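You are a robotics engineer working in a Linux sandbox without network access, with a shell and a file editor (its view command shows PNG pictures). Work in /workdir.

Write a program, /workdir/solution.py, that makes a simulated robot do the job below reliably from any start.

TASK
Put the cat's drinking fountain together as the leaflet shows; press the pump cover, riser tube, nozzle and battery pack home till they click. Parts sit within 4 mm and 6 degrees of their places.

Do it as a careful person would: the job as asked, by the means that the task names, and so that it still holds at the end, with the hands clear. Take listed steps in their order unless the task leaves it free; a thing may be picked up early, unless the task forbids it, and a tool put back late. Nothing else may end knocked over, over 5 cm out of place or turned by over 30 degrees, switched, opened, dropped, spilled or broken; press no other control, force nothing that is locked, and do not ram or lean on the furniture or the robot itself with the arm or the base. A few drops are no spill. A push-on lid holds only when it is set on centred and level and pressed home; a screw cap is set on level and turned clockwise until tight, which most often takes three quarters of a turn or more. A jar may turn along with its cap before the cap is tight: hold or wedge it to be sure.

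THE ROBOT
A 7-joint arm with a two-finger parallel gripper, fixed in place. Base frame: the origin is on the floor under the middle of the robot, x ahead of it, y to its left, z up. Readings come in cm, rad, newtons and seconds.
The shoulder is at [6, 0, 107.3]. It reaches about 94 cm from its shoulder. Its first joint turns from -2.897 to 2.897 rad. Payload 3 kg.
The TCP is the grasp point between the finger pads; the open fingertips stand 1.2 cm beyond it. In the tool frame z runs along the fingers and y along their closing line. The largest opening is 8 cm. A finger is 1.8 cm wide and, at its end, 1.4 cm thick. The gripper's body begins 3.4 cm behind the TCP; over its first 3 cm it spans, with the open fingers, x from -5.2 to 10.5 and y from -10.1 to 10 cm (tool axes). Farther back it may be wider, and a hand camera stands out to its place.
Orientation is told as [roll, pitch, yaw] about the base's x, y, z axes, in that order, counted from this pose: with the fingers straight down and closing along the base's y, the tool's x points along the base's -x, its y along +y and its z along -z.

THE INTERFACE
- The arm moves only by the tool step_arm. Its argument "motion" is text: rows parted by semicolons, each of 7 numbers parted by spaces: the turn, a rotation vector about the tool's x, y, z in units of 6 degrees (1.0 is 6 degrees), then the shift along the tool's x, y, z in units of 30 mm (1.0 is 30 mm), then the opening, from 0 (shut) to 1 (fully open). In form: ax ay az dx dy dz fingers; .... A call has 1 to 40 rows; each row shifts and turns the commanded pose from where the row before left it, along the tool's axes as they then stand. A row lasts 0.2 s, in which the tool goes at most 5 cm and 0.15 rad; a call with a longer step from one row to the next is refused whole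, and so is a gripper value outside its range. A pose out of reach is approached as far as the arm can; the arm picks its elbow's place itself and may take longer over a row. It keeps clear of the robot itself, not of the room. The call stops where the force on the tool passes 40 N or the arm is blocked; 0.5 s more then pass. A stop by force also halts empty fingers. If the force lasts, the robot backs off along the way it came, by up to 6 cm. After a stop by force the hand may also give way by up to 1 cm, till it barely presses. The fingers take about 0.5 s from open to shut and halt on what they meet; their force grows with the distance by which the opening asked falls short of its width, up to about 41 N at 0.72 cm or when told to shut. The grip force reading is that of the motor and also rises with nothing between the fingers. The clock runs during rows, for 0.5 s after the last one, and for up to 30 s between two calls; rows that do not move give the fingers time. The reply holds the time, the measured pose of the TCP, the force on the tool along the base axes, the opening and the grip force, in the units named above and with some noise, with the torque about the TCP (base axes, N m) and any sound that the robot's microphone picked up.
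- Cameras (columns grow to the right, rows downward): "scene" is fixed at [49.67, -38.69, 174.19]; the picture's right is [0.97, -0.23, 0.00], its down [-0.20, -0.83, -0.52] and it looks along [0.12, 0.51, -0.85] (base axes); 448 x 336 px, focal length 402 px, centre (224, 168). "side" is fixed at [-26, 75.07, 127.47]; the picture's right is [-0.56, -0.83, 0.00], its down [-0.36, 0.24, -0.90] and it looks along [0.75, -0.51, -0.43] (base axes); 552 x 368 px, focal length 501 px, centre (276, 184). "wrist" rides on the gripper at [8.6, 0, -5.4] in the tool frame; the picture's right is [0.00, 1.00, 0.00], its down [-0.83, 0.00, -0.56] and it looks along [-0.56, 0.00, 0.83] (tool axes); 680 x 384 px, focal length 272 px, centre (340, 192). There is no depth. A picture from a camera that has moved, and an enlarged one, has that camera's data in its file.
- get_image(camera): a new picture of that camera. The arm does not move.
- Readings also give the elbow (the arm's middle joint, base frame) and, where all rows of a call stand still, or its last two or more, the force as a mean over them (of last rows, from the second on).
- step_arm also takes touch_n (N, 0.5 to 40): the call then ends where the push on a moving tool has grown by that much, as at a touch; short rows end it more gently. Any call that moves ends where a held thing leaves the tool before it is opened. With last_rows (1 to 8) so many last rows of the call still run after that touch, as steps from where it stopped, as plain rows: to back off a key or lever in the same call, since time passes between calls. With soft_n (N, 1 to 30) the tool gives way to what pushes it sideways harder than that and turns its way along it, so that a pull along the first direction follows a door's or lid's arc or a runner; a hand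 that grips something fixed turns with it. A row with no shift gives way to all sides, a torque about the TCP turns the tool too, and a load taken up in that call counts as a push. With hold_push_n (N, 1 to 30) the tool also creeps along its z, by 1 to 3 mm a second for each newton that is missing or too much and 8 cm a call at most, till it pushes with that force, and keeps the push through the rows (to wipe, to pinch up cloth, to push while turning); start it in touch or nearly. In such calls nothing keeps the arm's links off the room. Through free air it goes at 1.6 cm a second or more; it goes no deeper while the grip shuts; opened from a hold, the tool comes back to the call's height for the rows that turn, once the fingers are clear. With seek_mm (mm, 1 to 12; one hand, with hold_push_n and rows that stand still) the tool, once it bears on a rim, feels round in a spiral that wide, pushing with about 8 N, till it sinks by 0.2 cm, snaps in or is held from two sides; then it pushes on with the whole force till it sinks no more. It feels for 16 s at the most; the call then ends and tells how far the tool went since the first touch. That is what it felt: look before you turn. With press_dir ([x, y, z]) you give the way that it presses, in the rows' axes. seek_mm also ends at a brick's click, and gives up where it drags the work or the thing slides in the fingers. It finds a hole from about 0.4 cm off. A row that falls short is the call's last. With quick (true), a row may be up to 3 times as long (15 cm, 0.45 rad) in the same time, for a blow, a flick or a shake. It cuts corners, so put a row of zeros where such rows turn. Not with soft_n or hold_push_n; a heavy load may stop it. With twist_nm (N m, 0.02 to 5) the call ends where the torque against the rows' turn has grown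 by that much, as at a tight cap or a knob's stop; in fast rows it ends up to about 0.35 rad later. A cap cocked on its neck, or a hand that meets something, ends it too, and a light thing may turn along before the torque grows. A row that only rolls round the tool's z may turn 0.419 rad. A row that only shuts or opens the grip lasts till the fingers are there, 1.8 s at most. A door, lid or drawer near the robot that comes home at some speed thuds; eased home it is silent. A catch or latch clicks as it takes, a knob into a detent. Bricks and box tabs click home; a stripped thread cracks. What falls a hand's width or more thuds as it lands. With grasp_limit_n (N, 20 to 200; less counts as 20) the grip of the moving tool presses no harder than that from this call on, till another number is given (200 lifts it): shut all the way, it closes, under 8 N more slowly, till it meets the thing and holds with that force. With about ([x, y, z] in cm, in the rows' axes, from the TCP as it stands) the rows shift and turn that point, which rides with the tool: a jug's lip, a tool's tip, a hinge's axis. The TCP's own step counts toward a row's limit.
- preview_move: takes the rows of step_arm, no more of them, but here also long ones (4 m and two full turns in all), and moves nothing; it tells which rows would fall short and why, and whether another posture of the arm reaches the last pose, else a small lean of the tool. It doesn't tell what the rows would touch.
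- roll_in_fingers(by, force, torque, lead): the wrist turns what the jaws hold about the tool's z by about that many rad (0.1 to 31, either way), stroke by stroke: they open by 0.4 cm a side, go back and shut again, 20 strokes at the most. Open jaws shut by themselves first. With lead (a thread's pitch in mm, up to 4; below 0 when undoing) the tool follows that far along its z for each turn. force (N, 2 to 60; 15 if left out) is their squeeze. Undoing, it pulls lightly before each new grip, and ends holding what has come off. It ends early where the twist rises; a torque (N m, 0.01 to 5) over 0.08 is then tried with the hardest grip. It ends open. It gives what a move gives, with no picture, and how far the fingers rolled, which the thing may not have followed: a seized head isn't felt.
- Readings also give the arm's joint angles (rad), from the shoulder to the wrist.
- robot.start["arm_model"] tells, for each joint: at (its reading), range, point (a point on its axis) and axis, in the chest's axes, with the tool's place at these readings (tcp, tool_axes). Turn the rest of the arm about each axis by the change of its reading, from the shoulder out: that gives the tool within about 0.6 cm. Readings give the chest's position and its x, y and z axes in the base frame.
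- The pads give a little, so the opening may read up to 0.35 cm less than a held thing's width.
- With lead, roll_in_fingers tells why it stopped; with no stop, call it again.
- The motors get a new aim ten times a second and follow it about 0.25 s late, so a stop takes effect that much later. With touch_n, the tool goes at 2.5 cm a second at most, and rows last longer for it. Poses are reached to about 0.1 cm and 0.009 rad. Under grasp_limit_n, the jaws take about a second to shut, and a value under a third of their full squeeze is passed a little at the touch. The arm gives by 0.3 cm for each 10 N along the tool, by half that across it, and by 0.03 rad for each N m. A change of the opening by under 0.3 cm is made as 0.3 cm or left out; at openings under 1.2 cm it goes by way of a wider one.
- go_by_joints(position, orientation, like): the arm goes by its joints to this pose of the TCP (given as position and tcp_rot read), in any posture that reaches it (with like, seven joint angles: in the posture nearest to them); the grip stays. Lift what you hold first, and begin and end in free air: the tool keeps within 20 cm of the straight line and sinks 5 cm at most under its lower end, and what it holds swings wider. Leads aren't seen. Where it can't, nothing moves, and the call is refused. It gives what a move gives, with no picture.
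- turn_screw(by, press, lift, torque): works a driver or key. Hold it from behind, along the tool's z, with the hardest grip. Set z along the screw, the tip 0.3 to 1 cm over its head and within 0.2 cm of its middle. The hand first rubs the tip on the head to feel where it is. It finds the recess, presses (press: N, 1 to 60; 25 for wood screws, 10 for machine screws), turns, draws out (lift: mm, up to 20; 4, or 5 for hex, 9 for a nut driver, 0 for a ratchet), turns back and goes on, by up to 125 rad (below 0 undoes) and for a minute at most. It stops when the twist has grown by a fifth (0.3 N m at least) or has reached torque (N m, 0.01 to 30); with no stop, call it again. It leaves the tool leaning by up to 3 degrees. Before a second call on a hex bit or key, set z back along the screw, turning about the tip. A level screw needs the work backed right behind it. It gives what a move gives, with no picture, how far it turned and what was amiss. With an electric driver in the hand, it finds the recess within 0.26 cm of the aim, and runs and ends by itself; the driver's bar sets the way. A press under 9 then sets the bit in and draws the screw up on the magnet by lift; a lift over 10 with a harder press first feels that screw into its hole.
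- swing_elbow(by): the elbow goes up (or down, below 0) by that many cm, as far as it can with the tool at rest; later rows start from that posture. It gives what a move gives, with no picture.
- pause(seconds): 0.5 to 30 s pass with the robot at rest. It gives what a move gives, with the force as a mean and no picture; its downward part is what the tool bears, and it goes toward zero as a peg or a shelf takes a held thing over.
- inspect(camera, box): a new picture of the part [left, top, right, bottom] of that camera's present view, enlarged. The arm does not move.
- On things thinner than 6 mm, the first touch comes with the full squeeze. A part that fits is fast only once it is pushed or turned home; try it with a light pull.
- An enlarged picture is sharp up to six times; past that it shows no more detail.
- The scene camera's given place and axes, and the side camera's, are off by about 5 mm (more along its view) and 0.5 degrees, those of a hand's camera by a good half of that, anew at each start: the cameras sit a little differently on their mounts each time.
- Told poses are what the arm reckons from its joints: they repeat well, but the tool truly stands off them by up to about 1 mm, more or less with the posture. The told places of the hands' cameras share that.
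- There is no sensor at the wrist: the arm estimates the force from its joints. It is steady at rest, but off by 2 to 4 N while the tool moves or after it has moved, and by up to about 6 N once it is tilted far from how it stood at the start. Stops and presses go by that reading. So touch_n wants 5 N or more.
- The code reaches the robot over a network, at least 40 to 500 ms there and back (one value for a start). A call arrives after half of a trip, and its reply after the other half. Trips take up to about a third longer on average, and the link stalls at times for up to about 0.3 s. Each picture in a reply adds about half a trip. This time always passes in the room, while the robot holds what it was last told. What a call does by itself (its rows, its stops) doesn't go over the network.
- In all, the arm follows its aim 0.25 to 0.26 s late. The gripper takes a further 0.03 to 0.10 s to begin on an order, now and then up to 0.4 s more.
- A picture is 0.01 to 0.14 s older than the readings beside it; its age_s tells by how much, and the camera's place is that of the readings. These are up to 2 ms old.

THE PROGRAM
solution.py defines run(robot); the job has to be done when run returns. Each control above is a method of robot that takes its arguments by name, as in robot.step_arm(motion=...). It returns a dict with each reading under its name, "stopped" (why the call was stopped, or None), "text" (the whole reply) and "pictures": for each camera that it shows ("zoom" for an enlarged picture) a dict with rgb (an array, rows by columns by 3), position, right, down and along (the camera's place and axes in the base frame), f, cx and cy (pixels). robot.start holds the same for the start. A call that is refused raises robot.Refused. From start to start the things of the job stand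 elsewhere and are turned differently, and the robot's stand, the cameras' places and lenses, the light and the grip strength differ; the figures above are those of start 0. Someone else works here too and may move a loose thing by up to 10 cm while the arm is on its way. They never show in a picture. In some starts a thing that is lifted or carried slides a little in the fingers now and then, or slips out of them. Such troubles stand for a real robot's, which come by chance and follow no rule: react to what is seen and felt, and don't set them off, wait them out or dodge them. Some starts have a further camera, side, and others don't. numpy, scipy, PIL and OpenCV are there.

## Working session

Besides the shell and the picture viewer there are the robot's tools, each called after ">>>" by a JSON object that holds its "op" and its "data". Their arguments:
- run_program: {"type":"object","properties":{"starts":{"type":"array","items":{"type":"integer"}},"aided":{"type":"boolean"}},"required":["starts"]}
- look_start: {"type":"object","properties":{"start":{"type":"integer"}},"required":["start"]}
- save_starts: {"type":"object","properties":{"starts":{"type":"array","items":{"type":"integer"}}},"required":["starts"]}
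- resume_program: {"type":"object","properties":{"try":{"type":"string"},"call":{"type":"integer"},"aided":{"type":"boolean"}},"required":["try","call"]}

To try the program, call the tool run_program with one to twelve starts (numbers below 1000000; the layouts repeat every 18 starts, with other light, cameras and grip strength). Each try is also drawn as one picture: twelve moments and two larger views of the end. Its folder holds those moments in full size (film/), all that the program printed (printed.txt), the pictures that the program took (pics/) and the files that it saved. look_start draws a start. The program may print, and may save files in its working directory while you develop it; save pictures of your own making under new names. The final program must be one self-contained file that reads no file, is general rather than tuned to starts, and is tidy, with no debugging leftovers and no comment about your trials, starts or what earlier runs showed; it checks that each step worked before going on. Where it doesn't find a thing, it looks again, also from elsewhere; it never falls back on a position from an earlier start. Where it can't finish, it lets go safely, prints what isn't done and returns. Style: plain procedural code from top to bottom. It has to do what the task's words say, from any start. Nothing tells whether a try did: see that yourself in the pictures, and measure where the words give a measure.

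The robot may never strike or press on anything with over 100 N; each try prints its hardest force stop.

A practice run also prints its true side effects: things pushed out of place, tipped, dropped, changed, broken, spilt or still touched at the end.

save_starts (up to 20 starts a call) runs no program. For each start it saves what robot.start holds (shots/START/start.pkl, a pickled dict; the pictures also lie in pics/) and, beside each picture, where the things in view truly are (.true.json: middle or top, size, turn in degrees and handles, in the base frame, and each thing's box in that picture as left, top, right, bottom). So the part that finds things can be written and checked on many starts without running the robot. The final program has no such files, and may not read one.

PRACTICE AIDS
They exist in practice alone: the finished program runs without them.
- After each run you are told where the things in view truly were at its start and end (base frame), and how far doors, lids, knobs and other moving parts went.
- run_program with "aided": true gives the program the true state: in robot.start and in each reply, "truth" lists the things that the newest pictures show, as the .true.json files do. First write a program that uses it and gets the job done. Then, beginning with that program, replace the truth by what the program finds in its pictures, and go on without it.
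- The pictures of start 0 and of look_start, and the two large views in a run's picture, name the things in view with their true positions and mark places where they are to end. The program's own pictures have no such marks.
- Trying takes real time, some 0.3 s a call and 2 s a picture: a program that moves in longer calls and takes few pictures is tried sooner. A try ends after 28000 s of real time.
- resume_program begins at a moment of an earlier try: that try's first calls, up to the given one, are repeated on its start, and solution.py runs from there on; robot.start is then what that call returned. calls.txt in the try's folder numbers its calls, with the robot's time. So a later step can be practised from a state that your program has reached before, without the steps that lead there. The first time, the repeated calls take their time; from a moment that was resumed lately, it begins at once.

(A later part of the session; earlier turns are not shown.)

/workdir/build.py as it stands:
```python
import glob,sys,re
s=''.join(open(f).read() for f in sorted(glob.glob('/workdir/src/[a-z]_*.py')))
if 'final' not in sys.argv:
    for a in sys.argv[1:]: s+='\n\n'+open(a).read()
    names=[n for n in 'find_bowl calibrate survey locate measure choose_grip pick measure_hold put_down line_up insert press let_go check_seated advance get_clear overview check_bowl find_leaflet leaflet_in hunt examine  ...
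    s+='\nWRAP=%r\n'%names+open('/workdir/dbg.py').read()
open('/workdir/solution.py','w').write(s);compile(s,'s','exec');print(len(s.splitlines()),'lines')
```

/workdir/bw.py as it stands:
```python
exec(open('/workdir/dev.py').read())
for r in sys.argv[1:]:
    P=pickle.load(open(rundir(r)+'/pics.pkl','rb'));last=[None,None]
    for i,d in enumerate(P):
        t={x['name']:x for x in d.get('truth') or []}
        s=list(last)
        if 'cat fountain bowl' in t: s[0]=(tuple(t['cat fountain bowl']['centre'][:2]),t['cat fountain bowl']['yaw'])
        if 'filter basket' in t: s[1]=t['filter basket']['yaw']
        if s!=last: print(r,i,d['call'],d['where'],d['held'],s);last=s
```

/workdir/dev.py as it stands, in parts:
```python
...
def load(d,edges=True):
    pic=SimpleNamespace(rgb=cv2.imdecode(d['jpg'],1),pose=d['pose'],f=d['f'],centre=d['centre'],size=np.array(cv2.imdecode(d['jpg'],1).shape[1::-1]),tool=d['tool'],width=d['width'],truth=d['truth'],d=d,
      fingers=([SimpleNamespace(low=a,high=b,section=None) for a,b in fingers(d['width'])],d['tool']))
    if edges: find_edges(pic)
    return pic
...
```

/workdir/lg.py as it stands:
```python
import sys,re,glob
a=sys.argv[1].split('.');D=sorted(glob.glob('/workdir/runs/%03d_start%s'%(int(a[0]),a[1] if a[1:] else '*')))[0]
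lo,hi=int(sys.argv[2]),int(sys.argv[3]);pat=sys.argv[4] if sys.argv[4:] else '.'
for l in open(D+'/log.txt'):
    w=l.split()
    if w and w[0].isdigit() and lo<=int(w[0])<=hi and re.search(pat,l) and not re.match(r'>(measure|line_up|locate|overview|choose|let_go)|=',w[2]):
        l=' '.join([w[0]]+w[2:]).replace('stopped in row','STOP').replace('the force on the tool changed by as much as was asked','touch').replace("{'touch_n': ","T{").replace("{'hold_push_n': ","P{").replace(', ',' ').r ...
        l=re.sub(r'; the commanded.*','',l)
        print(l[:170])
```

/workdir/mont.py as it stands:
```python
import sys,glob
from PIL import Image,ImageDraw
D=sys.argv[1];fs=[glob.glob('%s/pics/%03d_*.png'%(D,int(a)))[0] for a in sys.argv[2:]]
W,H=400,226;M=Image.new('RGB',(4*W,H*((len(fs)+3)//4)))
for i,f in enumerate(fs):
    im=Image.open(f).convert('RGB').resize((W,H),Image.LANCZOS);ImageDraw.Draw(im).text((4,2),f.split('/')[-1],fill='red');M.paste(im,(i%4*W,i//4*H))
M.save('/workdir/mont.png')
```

View /workdir/mont.png

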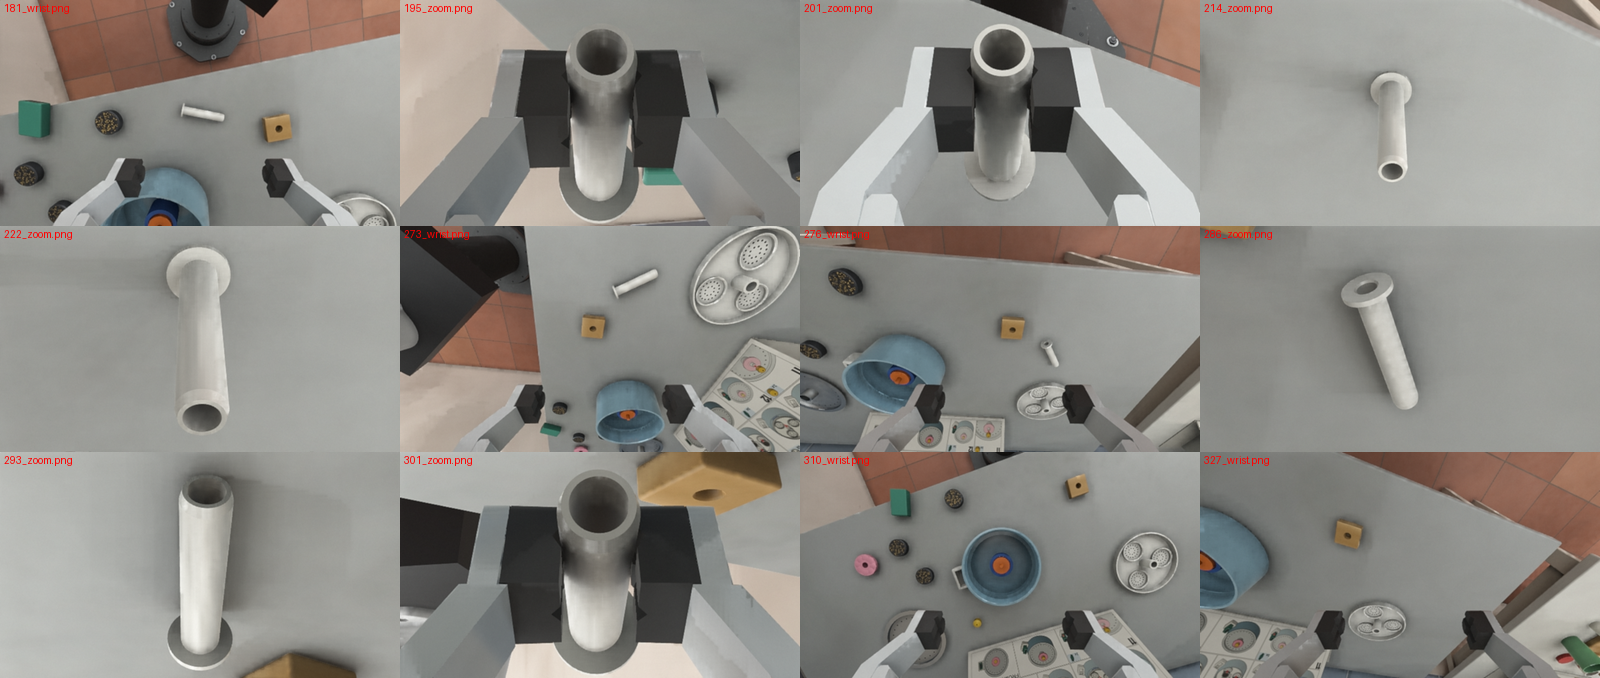

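```bash
cd /workdir && python3 - <<'EOF'
import glob,json
from PIL import Image,ImageDraw
import numpy as np
M=Image.new('RGB',(1600,904))
k=0
for s,c in((71,(22.2,44.9)),(73,(25.4,62.9))):
    D='/workdir/runs/085_start%d'%s
    fs=[f for f in sorted(glob.glob(D+'/pics/*zoom.png')) if not f.split('/')[-1].startswith('000')]
    sel=[]
    for f in fs:
        j=json.load(open(f[:-4]+'.json'));p=np.array(j['position']);a=np.array(j['along'])
        q=p+a*(81-p[2])/a[2]
        if np.linalg.norm(q[:2]-c)<7: sel.append(f)
    print(s,[f.split('/')[-1][:3] for f in sel])
EOF
```

```text
71 ['014', '017', '021', '025', '028', '029', '067', '075', '097', '099', '108', '130', '132', '144', '164', '166', '174', '246', '248', '260', '266', '270', '273', '280', '296', '298', '305', '313', '338', '346', '369', '372', '375', '400', '421', '424', '427', '452', '468', '475', '484', '506', '558', '584', '599']
73 ['014', '017', '021', '025', '028', '029', '070', '078', '102', '104', '106', '114', '135', '137', '140', '156', '175', '177', '179', '187', '259', '272', '279', '282', '285', '293', '308', '316', '324', '339', '347', '355', '371', '373', '375', '383', '392', '417', '471', '473', '480', '500', '502', '504', '518']
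```

```bash
cd /workdir && python3 mont.py runs/085_start71 427 452 468 475 && cp mont.png m71.png && python3 mont.py runs/085_start73 339 347 355 371 && python3 -c "
from PIL import Image
M=Image.new('RGB',(1600,452));M.paste(Image.open('m71.png'),(0,0));M.paste(Image.open('mont.png'),(0,226));M.save('mont.png')"
```

```text
(no output)
```

View /workdir/mont.png

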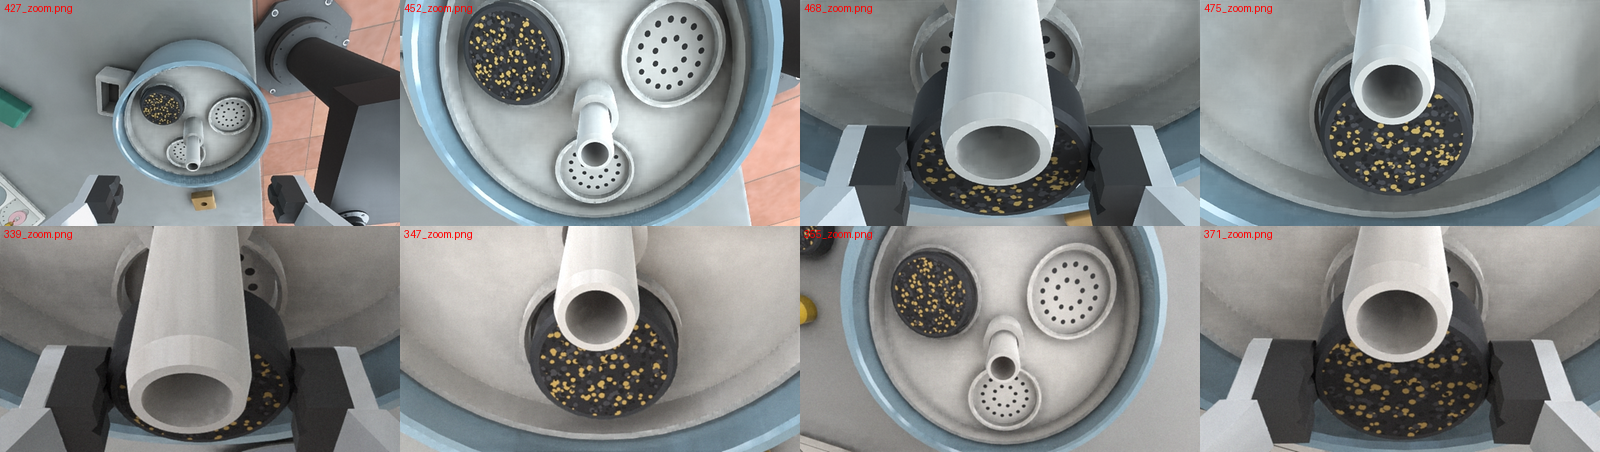

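```bash
cd /workdir && ls runs/085_start71/pics | grep png | awk -F_ '$1>=484 && $1<=600' | tr '\n' ' '; echo; ls runs/085_start73/pics | grep png | awk -F_ '$1>=383 && $1<=475' | tr '\n' ' '; python3 mont.py runs/085_start71 484 506 558 584 && cp mont.png m71.png && python3 mont.py runs/085_start73 383 392 417 471 && python3 -c "
from PIL import Image
M=Image.new('RGB',(1600,452));M.paste(Image.open('m71.png'),(0,0));M.paste(Image.open('mont.png'),(0,226));M.save('mont.png')"
```

```text
484_zoom.png 488_zoom.png 499_zoom.png 506_zoom.png 510_wrist.png 511_zoom.png 515_zoom.png 518_zoom.png 529_zoom.png 536_zoom.png 543_wrist.png 544_zoom.png 547_zoom.png 558_zoom.png 566_zoom.png 569_wrist.png 570_zoom.png 573_zoom.png 584_zoom.png 599_zoom.png 
383_zoom.png 387_wrist.png 388_zoom.png 392_zoom.png 396_zoom.png 408_zoom.png 410_zoom.png 417_zoom.png 422_wrist.png 423_zoom.png 426_zoom.png 429_zoom.png 443_zoom.png 452_zoom.png 455_wrist.png 456_zoom.png 460_zoom.png 471_zoom.png 473_zoom.png 
```

View /workdir/mont.png

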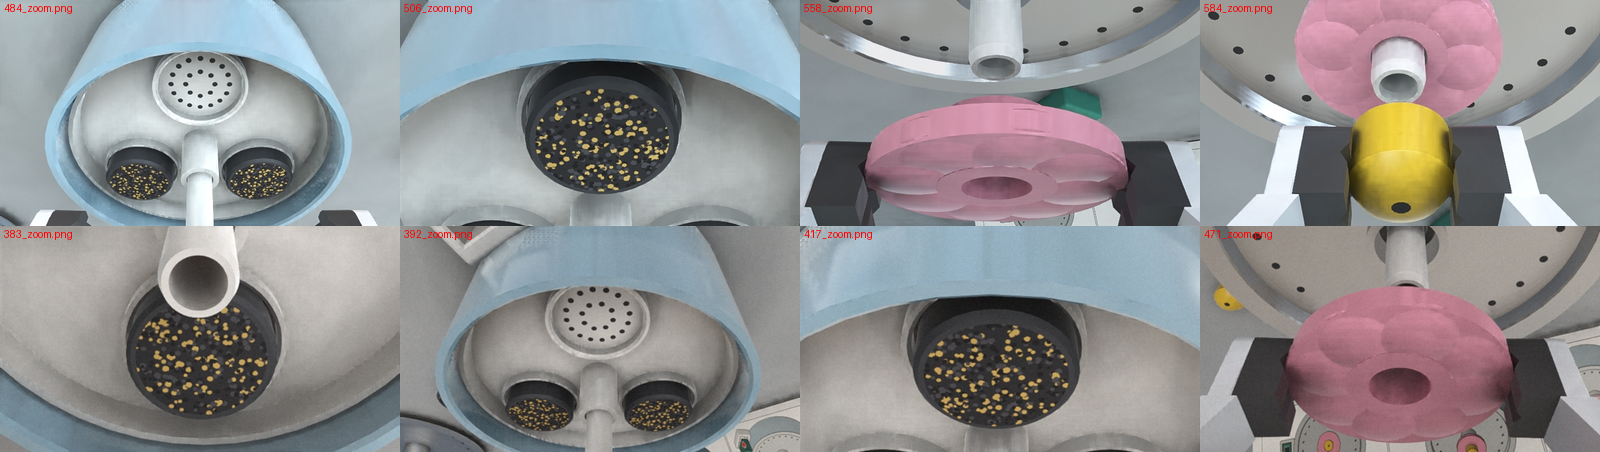

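```bash
cd /workdir && cat > x_where.py <<'EOF'
def run(robot):
    def show(r):
        print(r['time'],r['position'],r['tcp_rot'],r['width'],r['stopped'],[(x['centre'],x['tilt']) for x in r.get('truth',[]) if x['name']=='riser tube'])
    show(robot.start)
    for k in range(3):
        r=robot.pause(seconds=0.5);p=robot.get_image(camera='scene');r['truth']=p['truth'];show(r)
EOF
python3 build.py x_where.py
```

```text
1826 lines
```

>>> {"op": "resume_program", "data": {"try": "085_start72", "call": 269, "aided": true}}

```text
start 72: the program ran to its end; ended at 341 s after 6 calls; force stops 0; side effects: wj riser on the floor; picture: runs/086_start72/film.png
truly, at the start (base frame, cm): cat fountain bowl middle [59.8, 24.8, 78.2], turned -45.0 degrees; fountain pump middle [46.7, 36.2, 75.3], turned 128.0 degrees; impeller middle [37.1, 40.9, 75.3], turned -83.0 degrees; foam sleeve middle [32.5, 49.1, 75.7], turned -138.0 degrees; filter basket middle [41.8, 59.5, 75.7], turned 44.0 degrees; carbon filter middle [49.4, 8.5, 74.8], turned 63.0 degrees; carbon filter middle [66.6, 0.7, 74.8], turned 65.0 degrees; carbon filter middle [70.5, 9.5, 74.8], turned -153.0 degrees; steel drinking dish middle [88.8, 14.0, 75.1], turned -29.0 degrees; flower spout middle [74.4, -5.2, 74.8], turned -25.0 degrees; pump cover middle [46.9, 16.8, 75.6], turned 134.0 degrees; riser tube middle [38.7, 21.7, 74.9], turned -172.0 degrees; nozzle middle [76.3, 27.5, 74.8], turned -49.0 degrees; battery pack middle [56.1, -2.9, 75.0], turned -145.0 degrees; small drying block middle [33.4, 34.2, 74.8], turned -45.0 degrees
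truly, at the end (base frame, cm): cat fountain bowl middle [59.8, 24.8, 78.2], turned -45.0 degrees; fountain pump middle [58.5, 26.1, 76.3], turned 172.0 degrees; impeller middle [58.5, 26.1, 77.1], turned -106.0 degrees; foam sleeve middle [58.5, 26.1, 76.7], turned -166.0 degrees; filter basket middle [41.8, 59.5, 75.7], turned 44.0 degrees; carbon filter middle [49.4, 8.5, 74.8], turned 63.0 degrees; carbon filter middle [66.6, 0.7, 74.8], turned 65.0 degrees; carbon filter middle [70.5, 9.5, 74.8], turned -153.0 degrees; steel drinking dish middle [88.8, 14.0, 75.1], turned -29.0 degrees; flower spout middle [74.4, -5.2, 74.8], turned -25.0 degrees; pump cover middle [58.5, 26.1, 78.4], turned 149.0 degrees; riser tube middle [51.9, 27.9, 1.0], turned 113.0 degrees; nozzle middle [76.3, 27.5, 74.8], turned -49.0 degrees; battery pack middle [56.1, -2.9, 75.0], turned -145.0 degrees; small drying block middle [33.4, 34.2, 74.8], turned -45.0 degrees
337.0 [27.21, 43.97, 82.9] [0.929, 0.562, 2.342] 0.0 stopped in row 20: the held thing left the tool; the commanded pose is now the measured one [([24.8, 33.8, 75.0], 94)]
338.0 [27.21, 43.97, 82.87] [0.927, 0.562, 2.342] 0.0 None [([24.3, 26.5, 74.7], 83)]
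339.2 [27.21, 43.97, 82.87] [0.927, 0.562, 2.342] 0.0 None [([51.9, 27.9, 1.0], 94)]
340.4 [27.21, 43.97, 82.87] [0.927, 0.562, 2.342] 0.0 None [([51.9, 27.9, 1.0], 94)]
calls 6 pics 0 cpu 0 t None
```

```bash
cd /workdir && cp solution_084.py solution.py
```

```text
(no output)
```

```bash
cd /workdir && python3 build.py
```

```text
1818 lines
```

>>> {"op": "run_program", "data": {"starts": [75,76,77,78,79,80,81,82], "aided": true}}

```text
start 75: the program ran to its end; ended at 756 s after 532 calls; force stops 0; side effects: none; picture: runs/087_start75/film.png
truly, at the start (base frame, cm): cat fountain bowl middle [31.6, 54.0, 78.2], turned 2.0 degrees; fountain pump middle [-4.7, 36.8, 75.3], turned 93.0 degrees; impeller middle [12.3, 35.4, 75.3], turned -34.0 degrees; foam sleeve middle [13.7, 46.9, 75.7], turned 86.0 degrees; filter basket middle [-0.9, 61.1, 75.7], turned -178.0 degrees; carbon filter middle [28.8, 69.3, 74.8], turned 75.0 degrees; carbon filter middle [37.7, 36.7, 74.8], turned -70.0 degrees; carbon filter middle [54.9, 39.7, 74.8], turned -51.0 degrees; steel drinking dish middle [62.6, 61.9, 75.1], turned 93.0 degrees; flower spout middle [65.0, 38.5, 74.8], turned -121.0 degrees; pump cover middle [21.3, 37.8, 75.6], turned 46.0 degrees; riser tube middle [-15.4, 43.6, 74.9], turned 44.0 degrees; nozzle middle [45.8, 57.0, 74.8], turned -88.0 degrees; battery pack middle [48.2, 42.6, 75.0], turned 91.0 degrees; small drying block middle [4.5, 42.8, 74.8], turned 0.0 degrees
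truly, at the end (base frame, cm): cat fountain bowl middle [31.6, 54.0, 78.2], turned 2.0 degrees; fountain pump middle [29.8, 53.9, 76.3], turned 35.0 degrees; impeller middle [29.7, 53.9, 77.1], turned -74.0 degrees; foam sleeve middle [29.9, 54.0, 76.7], turned 73.0 degrees; filter basket middle [29.7, 54.0, 81.1], turned 121.0 degrees; carbon filter middle [29.6, 58.4, 80.7], turned 47.0 degrees; carbon filter middle [33.7, 51.8, 80.5], turned -158.0 degrees; carbon filter middle [25.8, 51.7, 80.5], turned -35.0 degrees; steel drinking dish middle [29.7, 53.9, 82.8], turned 137.0 degrees; flower spout middle [29.8, 53.9, 84.7], turned -88.0 degrees; pump cover middle [29.8, 53.9, 78.4], turned 33.0 degrees; riser tube middle [29.8, 53.9, 82.7], turned 62.0 degrees; nozzle middle [29.8, 53.9, 86.5], turned 154.0 degrees; battery pack middle [40.3, 54.3, 78.1], turned -178.0 degrees; fountain leaflet middle [29.2, 86.5, 87.3], turned 4.0 degrees; small drying block middle [4.5, 42.8, 74.8], turned 0.0 degrees
The fountain is put together.
calls 532 pics 105 cpu 96 t 755.7

start 76: the program ran to its end; ended at 694 s after 549 calls; force stops 1, the hardest at 94 N; side effects: none; picture: runs/087_start76/film.png
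truly, at the start (base frame, cm): cat fountain bowl middle [11.3, 58.8, 78.2], turned 7.0 degrees; fountain pump middle [41.1, 52.0, 75.3], turned 2.0 degrees; impeller middle [30.5, 48.8, 75.3], turned -179.0 degrees; foam sleeve middle [21.7, 43.3, 75.7], turned -109.0 degrees; filter basket middle [-13.4, 61.8, 75.7], turned 123.0 degrees; carbon filter middle [36.9, 67.4, 74.8], turned -93.0 degrees; carbon filter middle [40.8, 45.9, 74.8], turned 17.0 degrees; carbon filter middle [65.5, 45.2, 74.8], turned 106.0 degrees; steel drinking dish middle [58.1, 65.8, 75.1], turned 4.0 degrees; flower spout middle [50.3, 40.8, 74.8], turned -78.0 degrees; pump cover middle [-6.6, 38.6, 75.6], turned -18.0 degrees; riser tube middle [7.0, 37.6, 74.9], turned 151.0 degrees; nozzle middle [42.1, 35.5, 74.8], turned -9.0 degrees; battery pack middle [71.2, 59.1, 75.0], turned 87.0 degrees
truly, at the end (base frame, cm): cat fountain bowl middle [11.4, 58.9, 78.2], turned 5.0 degrees; fountain pump middle [9.5, 58.9, 76.3], turned 26.0 degrees; impeller middle [9.5, 58.8, 77.1], turned -161.0 degrees; foam sleeve middle [9.5, 58.8, 76.7], turned -98.0 degrees; filter basket middle [9.4, 58.9, 81.1], turned 133.0 degrees; carbon filter middle [8.4, 63.3, 80.5], turned -70.0 degrees; carbon filter middle [13.7, 57.6, 80.6], turned 121.0 degrees; carbon filter middle [6.1, 55.9, 80.6], turned -61.0 degrees; steel drinking dish middle [9.4, 58.9, 82.8], turned 23.0 degrees; flower spout middle [9.4, 59.0, 84.7], turned -41.0 degrees; pump cover middle [9.5, 58.9, 78.5], turned -58.0 degrees; riser tube middle [9.5, 58.9, 82.7], turned 52.0 degrees; nozzle middle [9.5, 58.9, 86.5], turned 28.0 degrees; battery pack middle [19.9, 59.7, 78.1], turned 6.0 degrees; fountain leaflet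 middle [25.2, 84.3, 87.3], turned -2.0 degrees; small drying block middle [4.5, 42.8, 74.8], turned 0.0 degrees
The fountain is put together.
calls 549 pics 110 cpu 88 t 694.1

start 77: the program ran to its end; ended at 894 s after 639 calls; force stops 0; side effects: none; picture: runs/087_start77/film.png
truly, at the start (base frame, cm): cat fountain bowl middle [21.6, 55.9, 78.2], turned 1.0 degrees; fountain pump middle [17.9, 42.4, 75.3], turned 31.0 degrees; impeller middle [3.2, 39.1, 75.3], turned -96.0 degrees; foam sleeve middle [12.4, 70.3, 75.7], turned -76.0 degrees; filter basket middle [-16.8, 61.2, 75.7], turned 119.0 degrees; carbon filter middle [38.7, 38.1, 74.8], turned 40.0 degrees; carbon filter middle [25.4, 35.7, 74.8], turned 10.0 degrees; carbon filter middle [49.7, 40.2, 74.8], turned -93.0 degrees; steel drinking dish middle [60.8, 56.8, 75.1], turned -65.0 degrees; flower spout middle [-0.2, 59.3, 74.8], turned -125.0 degrees; pump cover middle [8.5, 35.1, 75.6], turned 171.0 degrees; riser tube middle [4.9, 47.2, 74.9], turned -50.0 degrees; nozzle middle [53.4, 34.8, 74.8], turned -154.0 degrees; battery pack middle [64.4, 36.4, 75.0], turned 100.0 degrees
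truly, at the end (base frame, cm): cat fountain bowl middle [21.6, 55.9, 78.2], turned 1.0 degrees; fountain pump middle [19.7, 55.9, 76.3], turned -114.0 degrees; impeller middle [19.7, 55.9, 77.1], turned -116.0 degrees; foam sleeve middle [19.7, 55.9, 76.7], turned -75.0 degrees; filter basket middle [19.7, 56.0, 81.1], turned 120.0 degrees; carbon filter middle [15.7, 53.7, 80.5], turned 180.0 degrees; carbon filter middle [19.6, 60.5, 80.6], turned 40.0 degrees; carbon filter middle [23.6, 53.7, 80.6], turned 163.0 degrees; steel drinking dish middle [19.6, 55.9, 82.8], turned -19.0 degrees; flower spout middle [19.7, 56.0, 84.7], turned -154.0 degrees; pump cover middle [19.7, 55.9, 78.4], turned 160.0 degrees; riser tube middle [19.7, 55.9, 82.7], turned -29.0 degrees; nozzle middle [19.7, 55.9, 86.5], turned -109.0 degrees; battery pack middle [30.2, 56.1, 78.1], turned -179.0 degrees; fountain leaflet middle [19.0, 85.7, 87.3], turned 0.0 degrees; small drying block middle [-5.5, 42.8, 74.8], turned 0.0 degrees
The filter: it is no longer where it was.
The fountain is put together.
calls 639 pics 129 cpu 127 t 894.4

start 78: the program ran to its end; ended at 932 s after 673 calls; force stops 3, the hardest at 40 N; side effects: none; picture: runs/087_start78/film.png
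truly, at the start (base frame, cm): cat fountain bowl middle [26.0, 50.1, 78.2], turned -175.0 degrees; fountain pump middle [30.6, 33.8, 75.3], turned 39.0 degrees; impeller middle [-1.2, 55.0, 75.3], turned -53.0 degrees; foam sleeve middle [-0.6, 45.6, 75.7], turned 16.0 degrees; filter basket middle [-6.9, 73.5, 75.7], turned -168.0 degrees; carbon filter middle [45.3, 56.3, 74.8], turned -16.0 degrees; carbon filter middle [49.7, 32.2, 74.8], turned 164.0 degrees; carbon filter middle [41.9, 47.6, 74.8], turned -25.0 degrees; steel drinking dish middle [69.9, 51.7, 75.1], turned -103.0 degrees; flower spout middle [60.6, 33.5, 74.8], turned -132.0 degrees; pump cover middle [-15.4, 43.0, 75.6], turned 74.0 degrees; riser tube middle [8.8, 60.6, 74.9], turned -119.0 degrees; nozzle middle [54.2, 61.4, 74.8], turned -123.0 degrees; battery pack middle [39.9, 35.2, 75.0], turned 104.0 degrees
truly, at the end (base frame, cm): cat fountain bowl middle [26.0, 50.1, 78.2], turned -175.0 degrees; fountain pump middle [27.7, 50.3, 76.3], turned 45.0 degrees; impeller middle [27.7, 50.4, 77.1], turned -85.0 degrees; foam sleeve middle [27.7, 50.2, 76.7], turned -25.0 degrees; filter basket middle [27.7, 50.4, 81.1], turned -175.0 degrees; carbon filter middle [23.5, 52.3, 80.6], turned -71.0 degrees; steel drinking dish middle [27.6, 50.4, 82.8], turned -83.0 degrees; flower spout middle [27.7, 50.4, 84.7], turned -97.0 degrees; pump cover middle [27.7, 50.3, 78.4], turned 19.0 degrees; riser tube middle [27.7, 50.3, 82.7], turned -115.0 degrees; nozzle middle [27.7, 50.3, 86.5], turned -103.0 degrees; battery pack middle [17.4, 49.4, 78.1], turned 5.0 degrees; small drying block middle [4.5, 37.8, 74.8], turned 0.0 degrees; fountain leaflet middle [30.1, 80.2, 87.3], turned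 3.0 degrees
The riser: it slipped out of the fingers.
The fountain is put together.
calls 673 pics 131 cpu 127 t 931.4

start 79: the program ran to its end; ended at 771 s after 592 calls; force stops 1, the hardest at 49 N; side effects: none; picture: runs/087_start79/film.png
truly, at the start (base frame, cm): cat fountain bowl middle [55.2, 36.5, 78.2], turned 177.0 degrees; fountain pump middle [35.7, 52.1, 75.3], turned -17.0 degrees; impeller middle [38.1, 46.3, 75.3], turned 147.0 degrees; foam sleeve middle [32.3, 64.7, 75.7], turned -22.0 degrees; filter basket middle [60.8, 58.0, 75.7], turned 174.0 degrees; carbon filter middle [39.4, 13.4, 74.8], turned 3.0 degrees; carbon filter middle [39.4, 22.8, 74.8], turned -109.0 degrees; carbon filter middle [46.8, 13.3, 74.8], turned -22.0 degrees; steel drinking dish middle [68.9, -1.7, 75.1], turned -129.0 degrees; flower spout middle [56.1, 20.6, 74.8], turned 69.0 degrees; pump cover middle [37.2, 32.0, 75.6], turned -166.0 degrees; riser tube middle [44.0, 53.1, 74.9], turned 67.0 degrees; nozzle middle [71.4, 26.0, 74.8], turned -59.0 degrees; battery pack middle [52.0, -6.8, 75.0], turned 94.0 degrees
truly, at the end (base frame, cm): cat fountain bowl middle [55.2, 36.5, 78.2], turned 177.0 degrees; fountain pump middle [56.9, 36.5, 76.3], turned -33.0 degrees; impeller middle [56.9, 36.6, 77.1], turned 123.0 degrees; foam sleeve middle [57.0, 36.4, 76.7], turned -55.0 degrees; filter basket middle [56.9, 36.6, 81.1], turned 176.0 degrees; carbon filter middle [56.5, 32.1, 80.6], turned -45.0 degrees; carbon filter middle [61.0, 38.6, 80.5], turned -112.0 degrees; carbon filter middle [53.1, 39.2, 80.5], turned 113.0 degrees; steel drinking dish middle [56.8, 36.6, 82.8], turned -108.0 degrees; flower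 spout middle [56.9, 36.6, 84.7], turned 55.0 degrees; pump cover middle [56.9, 36.5, 78.4], turned -171.0 degrees; riser tube middle [56.9, 36.5, 82.7], turned 56.0 degrees; nozzle middle [56.9, 36.5, 86.5], turned -33.0 degrees; battery pack middle [46.6, 37.0, 78.1], turned -3.0 degrees; small drying block middle [42.8, 60.5, 74.8], turned -90.0 degrees; fountain leaflet middle [87.1, 43.2, 87.3], turned -87.0 degrees
The battery: it slipped out of the fingers.
A view was left out: the arm was stopped: stopped in row 14: the force on the tool passed its limit at 49 N (the readings are from after the stop); the commanded pose is now the measured one.
The fountain is put together.
calls 592 pics 118 cpu 102 t 771.0

start 80: the program ran to its end; ended at 851 s after 597 calls; force stops 1, the hardest at 40 N; side effects: none; picture: runs/087_start80/film.png
truly, at the start (base frame, cm): cat fountain bowl middle [72.6, 22.7, 78.2], turned 179.0 degrees; fountain pump middle [61.7, 39.2, 75.3], turned 68.0 degrees; impeller middle [55.0, 33.8, 75.3], turned -166.0 degrees; foam sleeve middle [44.7, 57.7, 75.7], turned -77.0 degrees; filter basket middle [61.1, 63.9, 75.7], turned -74.0 degrees; carbon filter middle [77.7, 4.3, 74.8], turned -19.0 degrees; carbon filter middle [66.2, 8.5, 74.8], turned 121.0 degrees; carbon filter middle [59.9, -7.2, 74.8], turned 77.0 degrees; steel drinking dish middle [84.2, -12.5, 75.1], turned -97.0 degrees; flower spout middle [53.5, 11.4, 74.8], turned 0.0 degrees; pump cover middle [57.0, 23.1, 75.6], turned 151.0 degrees; riser tube middle [77.8, 36.6, 74.9], turned -175.0 degrees; nozzle middle [61.4, -18.7, 74.8], turned -39.0 degrees; battery pack middle [54.1, 2.3, 75.0], turned -71.0 degrees; small drying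 block middle [52.8, 50.5, 74.8], turned -90.0 degrees
truly, at the end (base frame, cm): cat fountain bowl middle [72.6, 22.7, 78.2], turned 179.0 degrees; fountain pump middle [74.5, 22.7, 76.3], turned 52.0 degrees; impeller middle [74.4, 22.7, 77.1], turned -179.0 degrees; foam sleeve middle [74.5, 22.6, 76.7], turned -120.0 degrees; filter basket middle [74.5, 22.6, 81.1], turned -60.0 degrees; carbon filter middle [74.4, 18.1, 80.5], turned 1.0 degrees; carbon filter middle [70.5, 24.8, 80.5], turned -119.0 degrees; steel drinking dish middle [74.5, 22.6, 82.8], turned -68.0 degrees; flower spout middle [74.4, 22.6, 84.7], turned -30.0 degrees; pump cover middle [74.5, 22.7, 78.4], turned 136.0 degrees; riser tube middle [74.5, 22.7, 82.7], turned -90.0 degrees; nozzle middle [74.5, 22.7, 86.5], turned -4.0 degrees; battery pack middle [64.0, 22.8, 78.1], turned -1.0 degrees; fountain leaflet middle [96.6, 31.4, 87.3], turned -87.0 degrees; small drying block middle [52.8, 50.5, 74.8], turned -90.0 degrees
The filter: it is no longer where it was.
The fountain is put together.
calls 597 pics 118 cpu 113 t 850.9

start 81: the program ran to its end; ended at 810 s after 598 calls; force stops 1, the hardest at 66 N; side effects: none; picture: runs/087_start81/film.png
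truly, at the start (base frame, cm): cat fountain bowl middle [58.9, -26.9, 78.2], turned -93.0 degrees; fountain pump middle [32.6, -14.1, 75.3], turned 125.0 degrees; impeller middle [29.2, 0.7, 75.3], turned 50.0 degrees; foam sleeve middle [42.1, 10.2, 75.7], turned 150.0 degrees; filter basket middle [60.1, -2.8, 75.7], turned -159.0 degrees; carbon filter middle [33.2, -38.6, 74.8], turned -101.0 degrees; carbon filter middle [32.0, -28.1, 74.8], turned -143.0 degrees; carbon filter middle [36.4, -58.9, 74.8], turned 70.0 degrees; steel drinking dish middle [61.7, -52.0, 75.1], turned -86.0 degrees; flower spout middle [32.0, -48.9, 74.8], turned -166.0 degrees; pump cover middle [43.9, -14.0, 75.6], turned 93.0 degrees; riser tube middle [40.6, 19.9, 74.9], turned 57.0 degrees; nozzle middle [44.7, -34.8, 74.8], turned -144.0 degrees; battery pack middle [41.5, -45.1, 75.0], turned -9.0 degrees
truly, at the end (base frame, cm): cat fountain bowl middle [58.9, -26.9, 78.2], turned -93.0 degrees; fountain pump middle [59.0, -25.2, 76.3], turned 119.0 degrees; impeller middle [59.0, -25.2, 77.1], turned 29.0 degrees; foam sleeve middle [59.0, -25.2, 76.7], turned 115.0 degrees; filter basket middle [59.1, -25.1, 81.1], turned 148.0 degrees; carbon filter middle [56.7, -28.9, 80.5], turned -164.0 degrees; carbon filter middle [63.6, -25.3, 80.5], turned -100.0 degrees; carbon filter middle [56.9, -21.1, 80.6], turned -113.0 degrees; steel drinking dish middle [59.0, -25.1, 82.8], turned -78.0 degrees; flower spout middle [59.0, -25.1, 84.7], turned -171.0 degrees; pump cover middle [59.0, -25.2, 78.4], turned 77.0 degrees; riser tube middle [59.0, -25.2, 82.7], turned -32.0 degrees; nozzle middle [59.0, -25.2, 86.5], turned -176.0 degrees; battery pack middle [58.5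, -35.5, 78.1], turned 87.0 degrees; fountain leaflet middle [83.0, -29.0, 87.3], turned -89.0 degrees
The fountain is put together.
calls 598 pics 122 cpu 109 t 810.4

start 82: the program ran to its end; ended at 896 s after 592 calls; force stops 0; side effects: none; picture: runs/087_start82/film.png
truly, at the start (base frame, cm): cat fountain bowl middle [48.4, -27.4, 78.2], turned -97.0 degrees; fountain pump middle [63.6, -27.8, 75.3], turned 83.0 degrees; impeller middle [61.7, -7.3, 75.3], turned -50.0 degrees; foam sleeve middle [45.8, 17.3, 75.7], turned 9.0 degrees; filter basket middle [62.0, 10.8, 75.7], turned 38.0 degrees; carbon filter middle [33.9, -35.2, 74.8], turned 19.0 degrees; carbon filter middle [37.3, -44.2, 74.8], turned -56.0 degrees; carbon filter middle [42.5, -52.0, 74.8], turned -86.0 degrees; steel drinking dish middle [57.2, -60.9, 75.1], turned -84.0 degrees; flower spout middle [41.2, -59.8, 74.8], turned -48.0 degrees; pump cover middle [49.4, -4.8, 75.6], turned -49.0 degrees; riser tube middle [35.6, -13.0, 74.9], turned 90.0 degrees; nozzle middle [45.8, -76.4, 74.8], turned -106.0 degrees; battery pack middle [53.6, -43.7, 75.0], turned -25.0 degrees
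truly, at the end (base frame, cm): cat fountain bowl middle [48.4, -27.2, 78.2], turned -96.0 degrees; fountain pump middle [48.7, -25.4, 76.3], turned -87.0 degrees; foam sleeve middle [48.6, -25.5, 76.7], turned -50.0 degrees; filter basket middle [48.6, -25.4, 81.1], turned 21.0 degrees; carbon filter middle [45.8, -29.0, 80.5], turned -94.0 degrees; carbon filter middle [53.2, -26.1, 80.5], turned -2.0 degrees; carbon filter middle [47.0, -21.3, 80.5], turned 94.0 degrees; steel drinking dish middle [48.6, -25.5, 82.8], turned -66.0 degrees; flower spout middle [48.7, -25.4, 84.7], turned -26.0 degrees; pump cover middle [48.7, -25.4, 78.4], turned -87.0 degrees; riser tube middle [48.7, -25.4, 82.7], turned -36.0 degrees; nozzle middle [48.7, -25.4, 86.5], turned -90.0 degrees; battery pack middle [47.4, -35.8, 78.1], turned 84.0 degrees; fountain leaflet middle [82.0, -29.8, 87.3], turned -86.0 degrees; small drying block middle [37.8, -4.5, 74.8], turned -90.0 degrees
The fountain is put together.
calls 592 pics 119 cpu 114 t 895.5
```

```bash
cd /workdir && cp solution_084.py solution.py && for D in runs/087_*; do grep -H "passed its limit" $D/log.txt | cut -c1-250 | sed 's/stopped in row/STOP/; s/the force on the tool passed its limit//; s/(the readings are from after.*//; s/runs.//; s/.log.txt//'; done
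```

```text
087_start76: 403  490.7    step 10 {'hold_push_n': 10, 'seek_mm': 3} [9.22, 58.81, 83.96] [-0.002, -0.454, 1.178] F [1.6, -3.4, -5.3] w 2.89 31.2  STOP 10:  at 94 N (the readings are from a
087_start78: 259  327.2    step 1 {'grasp_limit_n': 20} [-8.26, 34.35, 79.33] [-0.002, -0.002, 2.41] F [0.8, 1.1, -0.3] w 1.33 14.9  STOP 1:  at 40 N 
087_start78: 260  328.1    step 1 {'grasp_limit_n': 200} [-8.25, 34.36, 79.3] [-0.002, -0.002, 2.41] F [0.0, 0.2, 0.1] w 1.33 35.1  STOP 1:  at 40 N 
087_start78: 351  466.2    step 1 {'grasp_limit_n': 20} [-6.43, 38.09, 79.28] [0.0, 0.003, 1.831] F [1.7, 0.9, 0.1] w 1.33 13.6  STOP 1:  at 40 N 
087_start79: 548  698.2   step 14  [45.55, -24.88, 96.74] [-0.021, 0.026, 1.173] F [-1.0, 2.9, -0.4] w 8.0 0.0  STOP 14:  at 49 N 
087_start80: 170  205.4   step 1 {'grasp_limit_n': 20} [76.31, 36.52, 75.68] [0.002, 0.698, 2.339] F [-2.0, -0.3, 0.7] w 1.33 18.7  STOP 1:  at 40 N 
087_start81: 320  411.2   step 1 {'grasp_limit_n': 20} [60.02, -2.79, 76.82] [-0.002, 0.0, 0.363] F [0.3, -3.1, 1.8] w 2.18 16.3  STOP 1:  at 66 N 
```

```bash
cd /workdir && python3 lg.py 87.76 378 412; python3 bw.py 87.76 | tail -12; echo; python3 lg.py 87.79 536 553
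```

```text
378 step 1 [51.99 58.68 96.53] [0.004 0.028 0.911] F [-0.2 -1.2 -2.9] w 8.0 0.0 Q 1.2 0.8 -0.5 1.2 0.4 1.2 -0.2
380 fit#78 dish q0.80 d [0.04 0.15 0 ] [ 0 0 -0.] ERR [-0.01 0.05 -0.05] tilt 0.0/0
380 >advance dish
381 grip True ([58.0 65.76 76.15 -0.05 -0.45 0.0 -0.12] (4.5 3.0))
382 step 11 [9.51 58.42 91.07] [-0.005 -0.454 1.431] F [1.1 -1.2 -2.3] w 8.0 0.0 Q 1.9 0.3 -0.4 2.4 0.3 0.1 -0.1
383 step 1 [9.44 58.64 91.2] [0.005 -0.448 1.426] F [-0.4 -0.2 -2.6] w 8.0 0.1 Q 1.9 0.3 -0.3 2.4 0.3 0.1 -0.1
384 fit#79 basket q0.42 d [0.07 0.11 0 ] [ 0 0 0.1] ERR [-0.02 0.21 -0.05] tilt 0.0/0
384 fit#79 basket q0.42 d [0.07 0.13 0 ] [ 0 0 -0.1] ERR [-0.01 0.22 -0.05] tilt 0.0/0
384 >pick dish
385 step 13 [58.02 65.85 89.86] [-0.002 -0.443 0.79] F [0.1 -1.4 -2.2] w 4.5 0.0 Q 1.2 1.0 -0.4 1.2 0.4 0.6 -0.1
386 step 1 [57.94 65.7 90.0] [0.0 -0.449 0.782] F [1.4 -0.7 -2.1] w 4.5 0.1 Q 1.2 1.0 -0.4 1.2 0.4 0.6 -0.1
387 step 3 [58.01 65.74 81.3] [0.0 -0.449 0.782] F [2.4 -2.1 -2.0] w 4.5 0.1 Q 1.1 1.2 -0.4 1.1 0.4 0.5 -0.1
388 fit#80 dish q0.79 d [ 0 -0.01 0 ] [ 0 0 -0.] ERR [-0.01 0.04 -0.05] tilt 0.0/0
389 step 1 [58.01 65.76 79.26] [0.0 -0.449 0.782] F [1.8 -1.3 -2.6] w 4.5 0.1 Q 1.1 1.2 -0.3 1.1 0.4 0.5 -0.1
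390 step 5 T{7} [58.06 65.68 76.97] [0.0 -0.447 0.782] F [0.9 -1.9 -0.2] w 4.5 0.1 Q 1.1 1.3 -0.3 1.1 0.4 0.5 -0.1
391 step 6 T{7} [58.04 65.73 76.17] [0.0 -0.447 0.784] F [0.3 -1.4 -0.8] w 4.5 0.1 Q 1.1 1.3 -0.3 1.0 0.4 0.4 -0.1
392 step 1 {'grasp_limit_n': 20} [58.04 65.69 76.19] [0.0 -0.448 0.791] F [0.4 -1.1 -1.2] w 2.93 20.7 Q 1.1 1.3 -0.3 1.0 0.4 0.4 -0.1
393 step 1 {'grasp_limit_n': 200} [58.04 65.69 76.19] [0.0 -0.448 0.791] F [0.3 -1.0 -1.2] w 2.91 33.0 Q 1.1 1.3 -0.3 1.0 0.4 0.4 -0.1
394 step 3 [58.01 65.68 78.63] [0.0 -0.447 0.791] F [1.2 -1.7 -4.7] w 2.91 32.5 Q 1.1 1.2 -0.4 1.1 0.5 0.5 -0.1
394 >insert dish
396 step 3 [57.97 65.62 90.49] [0.0 -0.447 0.791] F [1.8 -0.1 -4.9] w 2.91 32.2 Q 1.2 1.0 -0.4 1.2 0.4 0.6 -0.1
397 step 13 [9.54 58.74 90.47] [-0.003 -0.454 1.176] F [1.3 -2.9 -3.0] w 2.91 32.8 Q 2.3 0.4 -0.7 2.4 0.2 0.1 0.2
398 step 1 T{8} [9.48 58.72 89.95] [-0.002 -0.454 1.175] F [-0.5 -2.4 -3.0] w 2.91 33.3 Q 2.2 0.4 -0.7 2.4 0.3 0.1 0.2
399 fit#81 dish q0.66 d [ 0.04 0 0.02] [0 0 0.] ERR [-0.0 0.11 -0.07] tilt 0.5/0
400 step 1 [9.49 58.76 89.33] [-0.002 -0.456 1.175] F [0.9 -1.8 -3.0] w 2.91 32.3 Q 2.2 0.4 -0.6 2.4 0.3 0.1 0.2
400 >bring_home dish
401 step 28 T{6} [9.51 58.86 84.98] [-0.002 -0.454 1.175] F [1.3 -3.3 -3.9] w 2.91 32.4 STOP 26: touch
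402 step 5 T{6} [9.52 58.85 84.97] [-0.002 -0.452 1.174] F [1.6 -2.9 -3.0] w 2.91 32.4 STOP 3: touch
403 step 10 P{10 'seek_mm': 3} [9.22 58.81 83.96] [-0.002 -0.454 1.178] F [1.6 -3.4 -5.3] w 2.89 31.2 STOP 10: the force on the tool passed its limit at 94 N (the reading
404 step 1 [9.09 58.87 83.96] [0.0 -0.454 1.185] F [0.7 -2.3 -3.3] w 4.18 0.0 Q 2.0 0.5 -0.4 2.3 0.3 -0.1 0.2
405 step 3 [9.15 58.79 86.49] [0.0 -0.454 1.178] F [-0.3 -1.1 -2.3] w 4.18 0.0 Q 2.1 0.4 -0.5 2.3 0.3 0.0 0.2
406 step 2 [9.13 58.79 90.46] [0.0 -0.454 1.178] F [0.8 -1.7 -3.5] w 4.18 0.1 Q 2.2 0.4 -0.7 2.4 0.2 0.1 0.3
406 >check_seated dish
407 step 1 [9.14 58.79 90.44] [0.0 -0.454 1.178] F [0.8 -1.7 -3.3] w 7.98 0.1 Q 2.2 0.4 -0.7 2.4 0.2 0.1 0.3
408 fit#82 dish q0.80 d [0.09 0.05 0.01] [ 0 0 0.] ERR [0.0 0.11 -0.03] tilt 0.0/0
408 fit#82 dish q0.79 d [0 0 0.] [ 0 0 -0.] ERR [0.0 0.11 -0.03] tilt 0.0/0
408 >confirm flower
410 step 12 [51.61 42.0 93.72] [0.007 0.452 0.752] F [-0.6 0.0 -3.7] w 7.98 0.0 Q 1.3 0.8 -0.7 1.4 0.4 1.6 -0.3
411 step 1 [51.56 41.8 93.94] [-0.007 0.447 0.743] F [-0.5 -0.5 -3.5] w 7.98 0.1 Q 1.3 0.8 -0.7 1.4 0.4 1.6 -0.2
87.76 0 3 find_bowl/overview None [((11.3, 58.8), 7.0), 123.0]
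87.76 55 266 advance/insert/line_up/measure_hold basket [((11.3, 58.8), 7.0), 127.0]
87.76 70 345 advance/check_seated None [((11.3, 58.8), 7.0), 126.0]
87.76 76 375 advance/check_seated None [((11.3, 58.8), 7.0), 127.0]
87.76 82 408 advance/check_seated None [((11.4, 58.9), 5.0), 133.0]

536 step 12 [52.9 33.85 93.42] [0.002 -0.002 0.625] F [-0.8 1.2 -1.2] w 8.0 0.1 Q 0.4 0.3 0.3 2.1 -0.1 0.8 0.1
539 step 14 [59.93 33.1 93.39] [0.003 0.0 2.327] F [-1.4 0.5 -1.5] w 8.0 0.1 Q 0.1 0.5 0.5 1.9 -0.3 0.9 -1.6
540 fit#108 dish q0.59 d [ 0.04 -0.01 0 ] [0 0 -0.] ERR [-0.09 -0.03 0.05] tilt 0.0/0
540 >hunt battery
542 step 33 [51.42 -8.6 96.96] [0.0 0.0 -1.887] F [0.4 1.6 -0.7] w 8.0 0.0 Q -0.2 -0.1 0.0 2.5 0.0 0.8 1.7
545 step 12 [39.99 -13.78 97.0] [0.004 -0.004 -0.389] F [0.5 1.7 -0.6] w 8.0 0.1 Q -0.1 -0.4 -0.3 2.8 -0.1 0.8 0.1
548 step 14 [45.55 -24.88 96.74] [-0.021 0.026 1.173] F [-1.0 2.9 -0.4] w 8.0 0.0 STOP 14: the force on the tool passed its limit at 49 N (the readings are from after the
548 >colour_peaks battery
548 peaks [[ 48.51 -16.84 76.73]]
548 >examine battery
550 step 24 [50.93 -13.42 89.05] [-0.01 0.012 -1.882] F [-0.8 0.0 0.8] w 8.0 0.0 Q 0.1 0.1 -0.4 2.5 0.1 0.6 1.5
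551 step 1 [51.04 -13.55 88.97] [0.0 0.0 -1.887] F [-0.9 0.5 0.2] w 8.0 0.0 Q 0.1 0.1 -0.4 2.5 0.1 0.6 1.5
```

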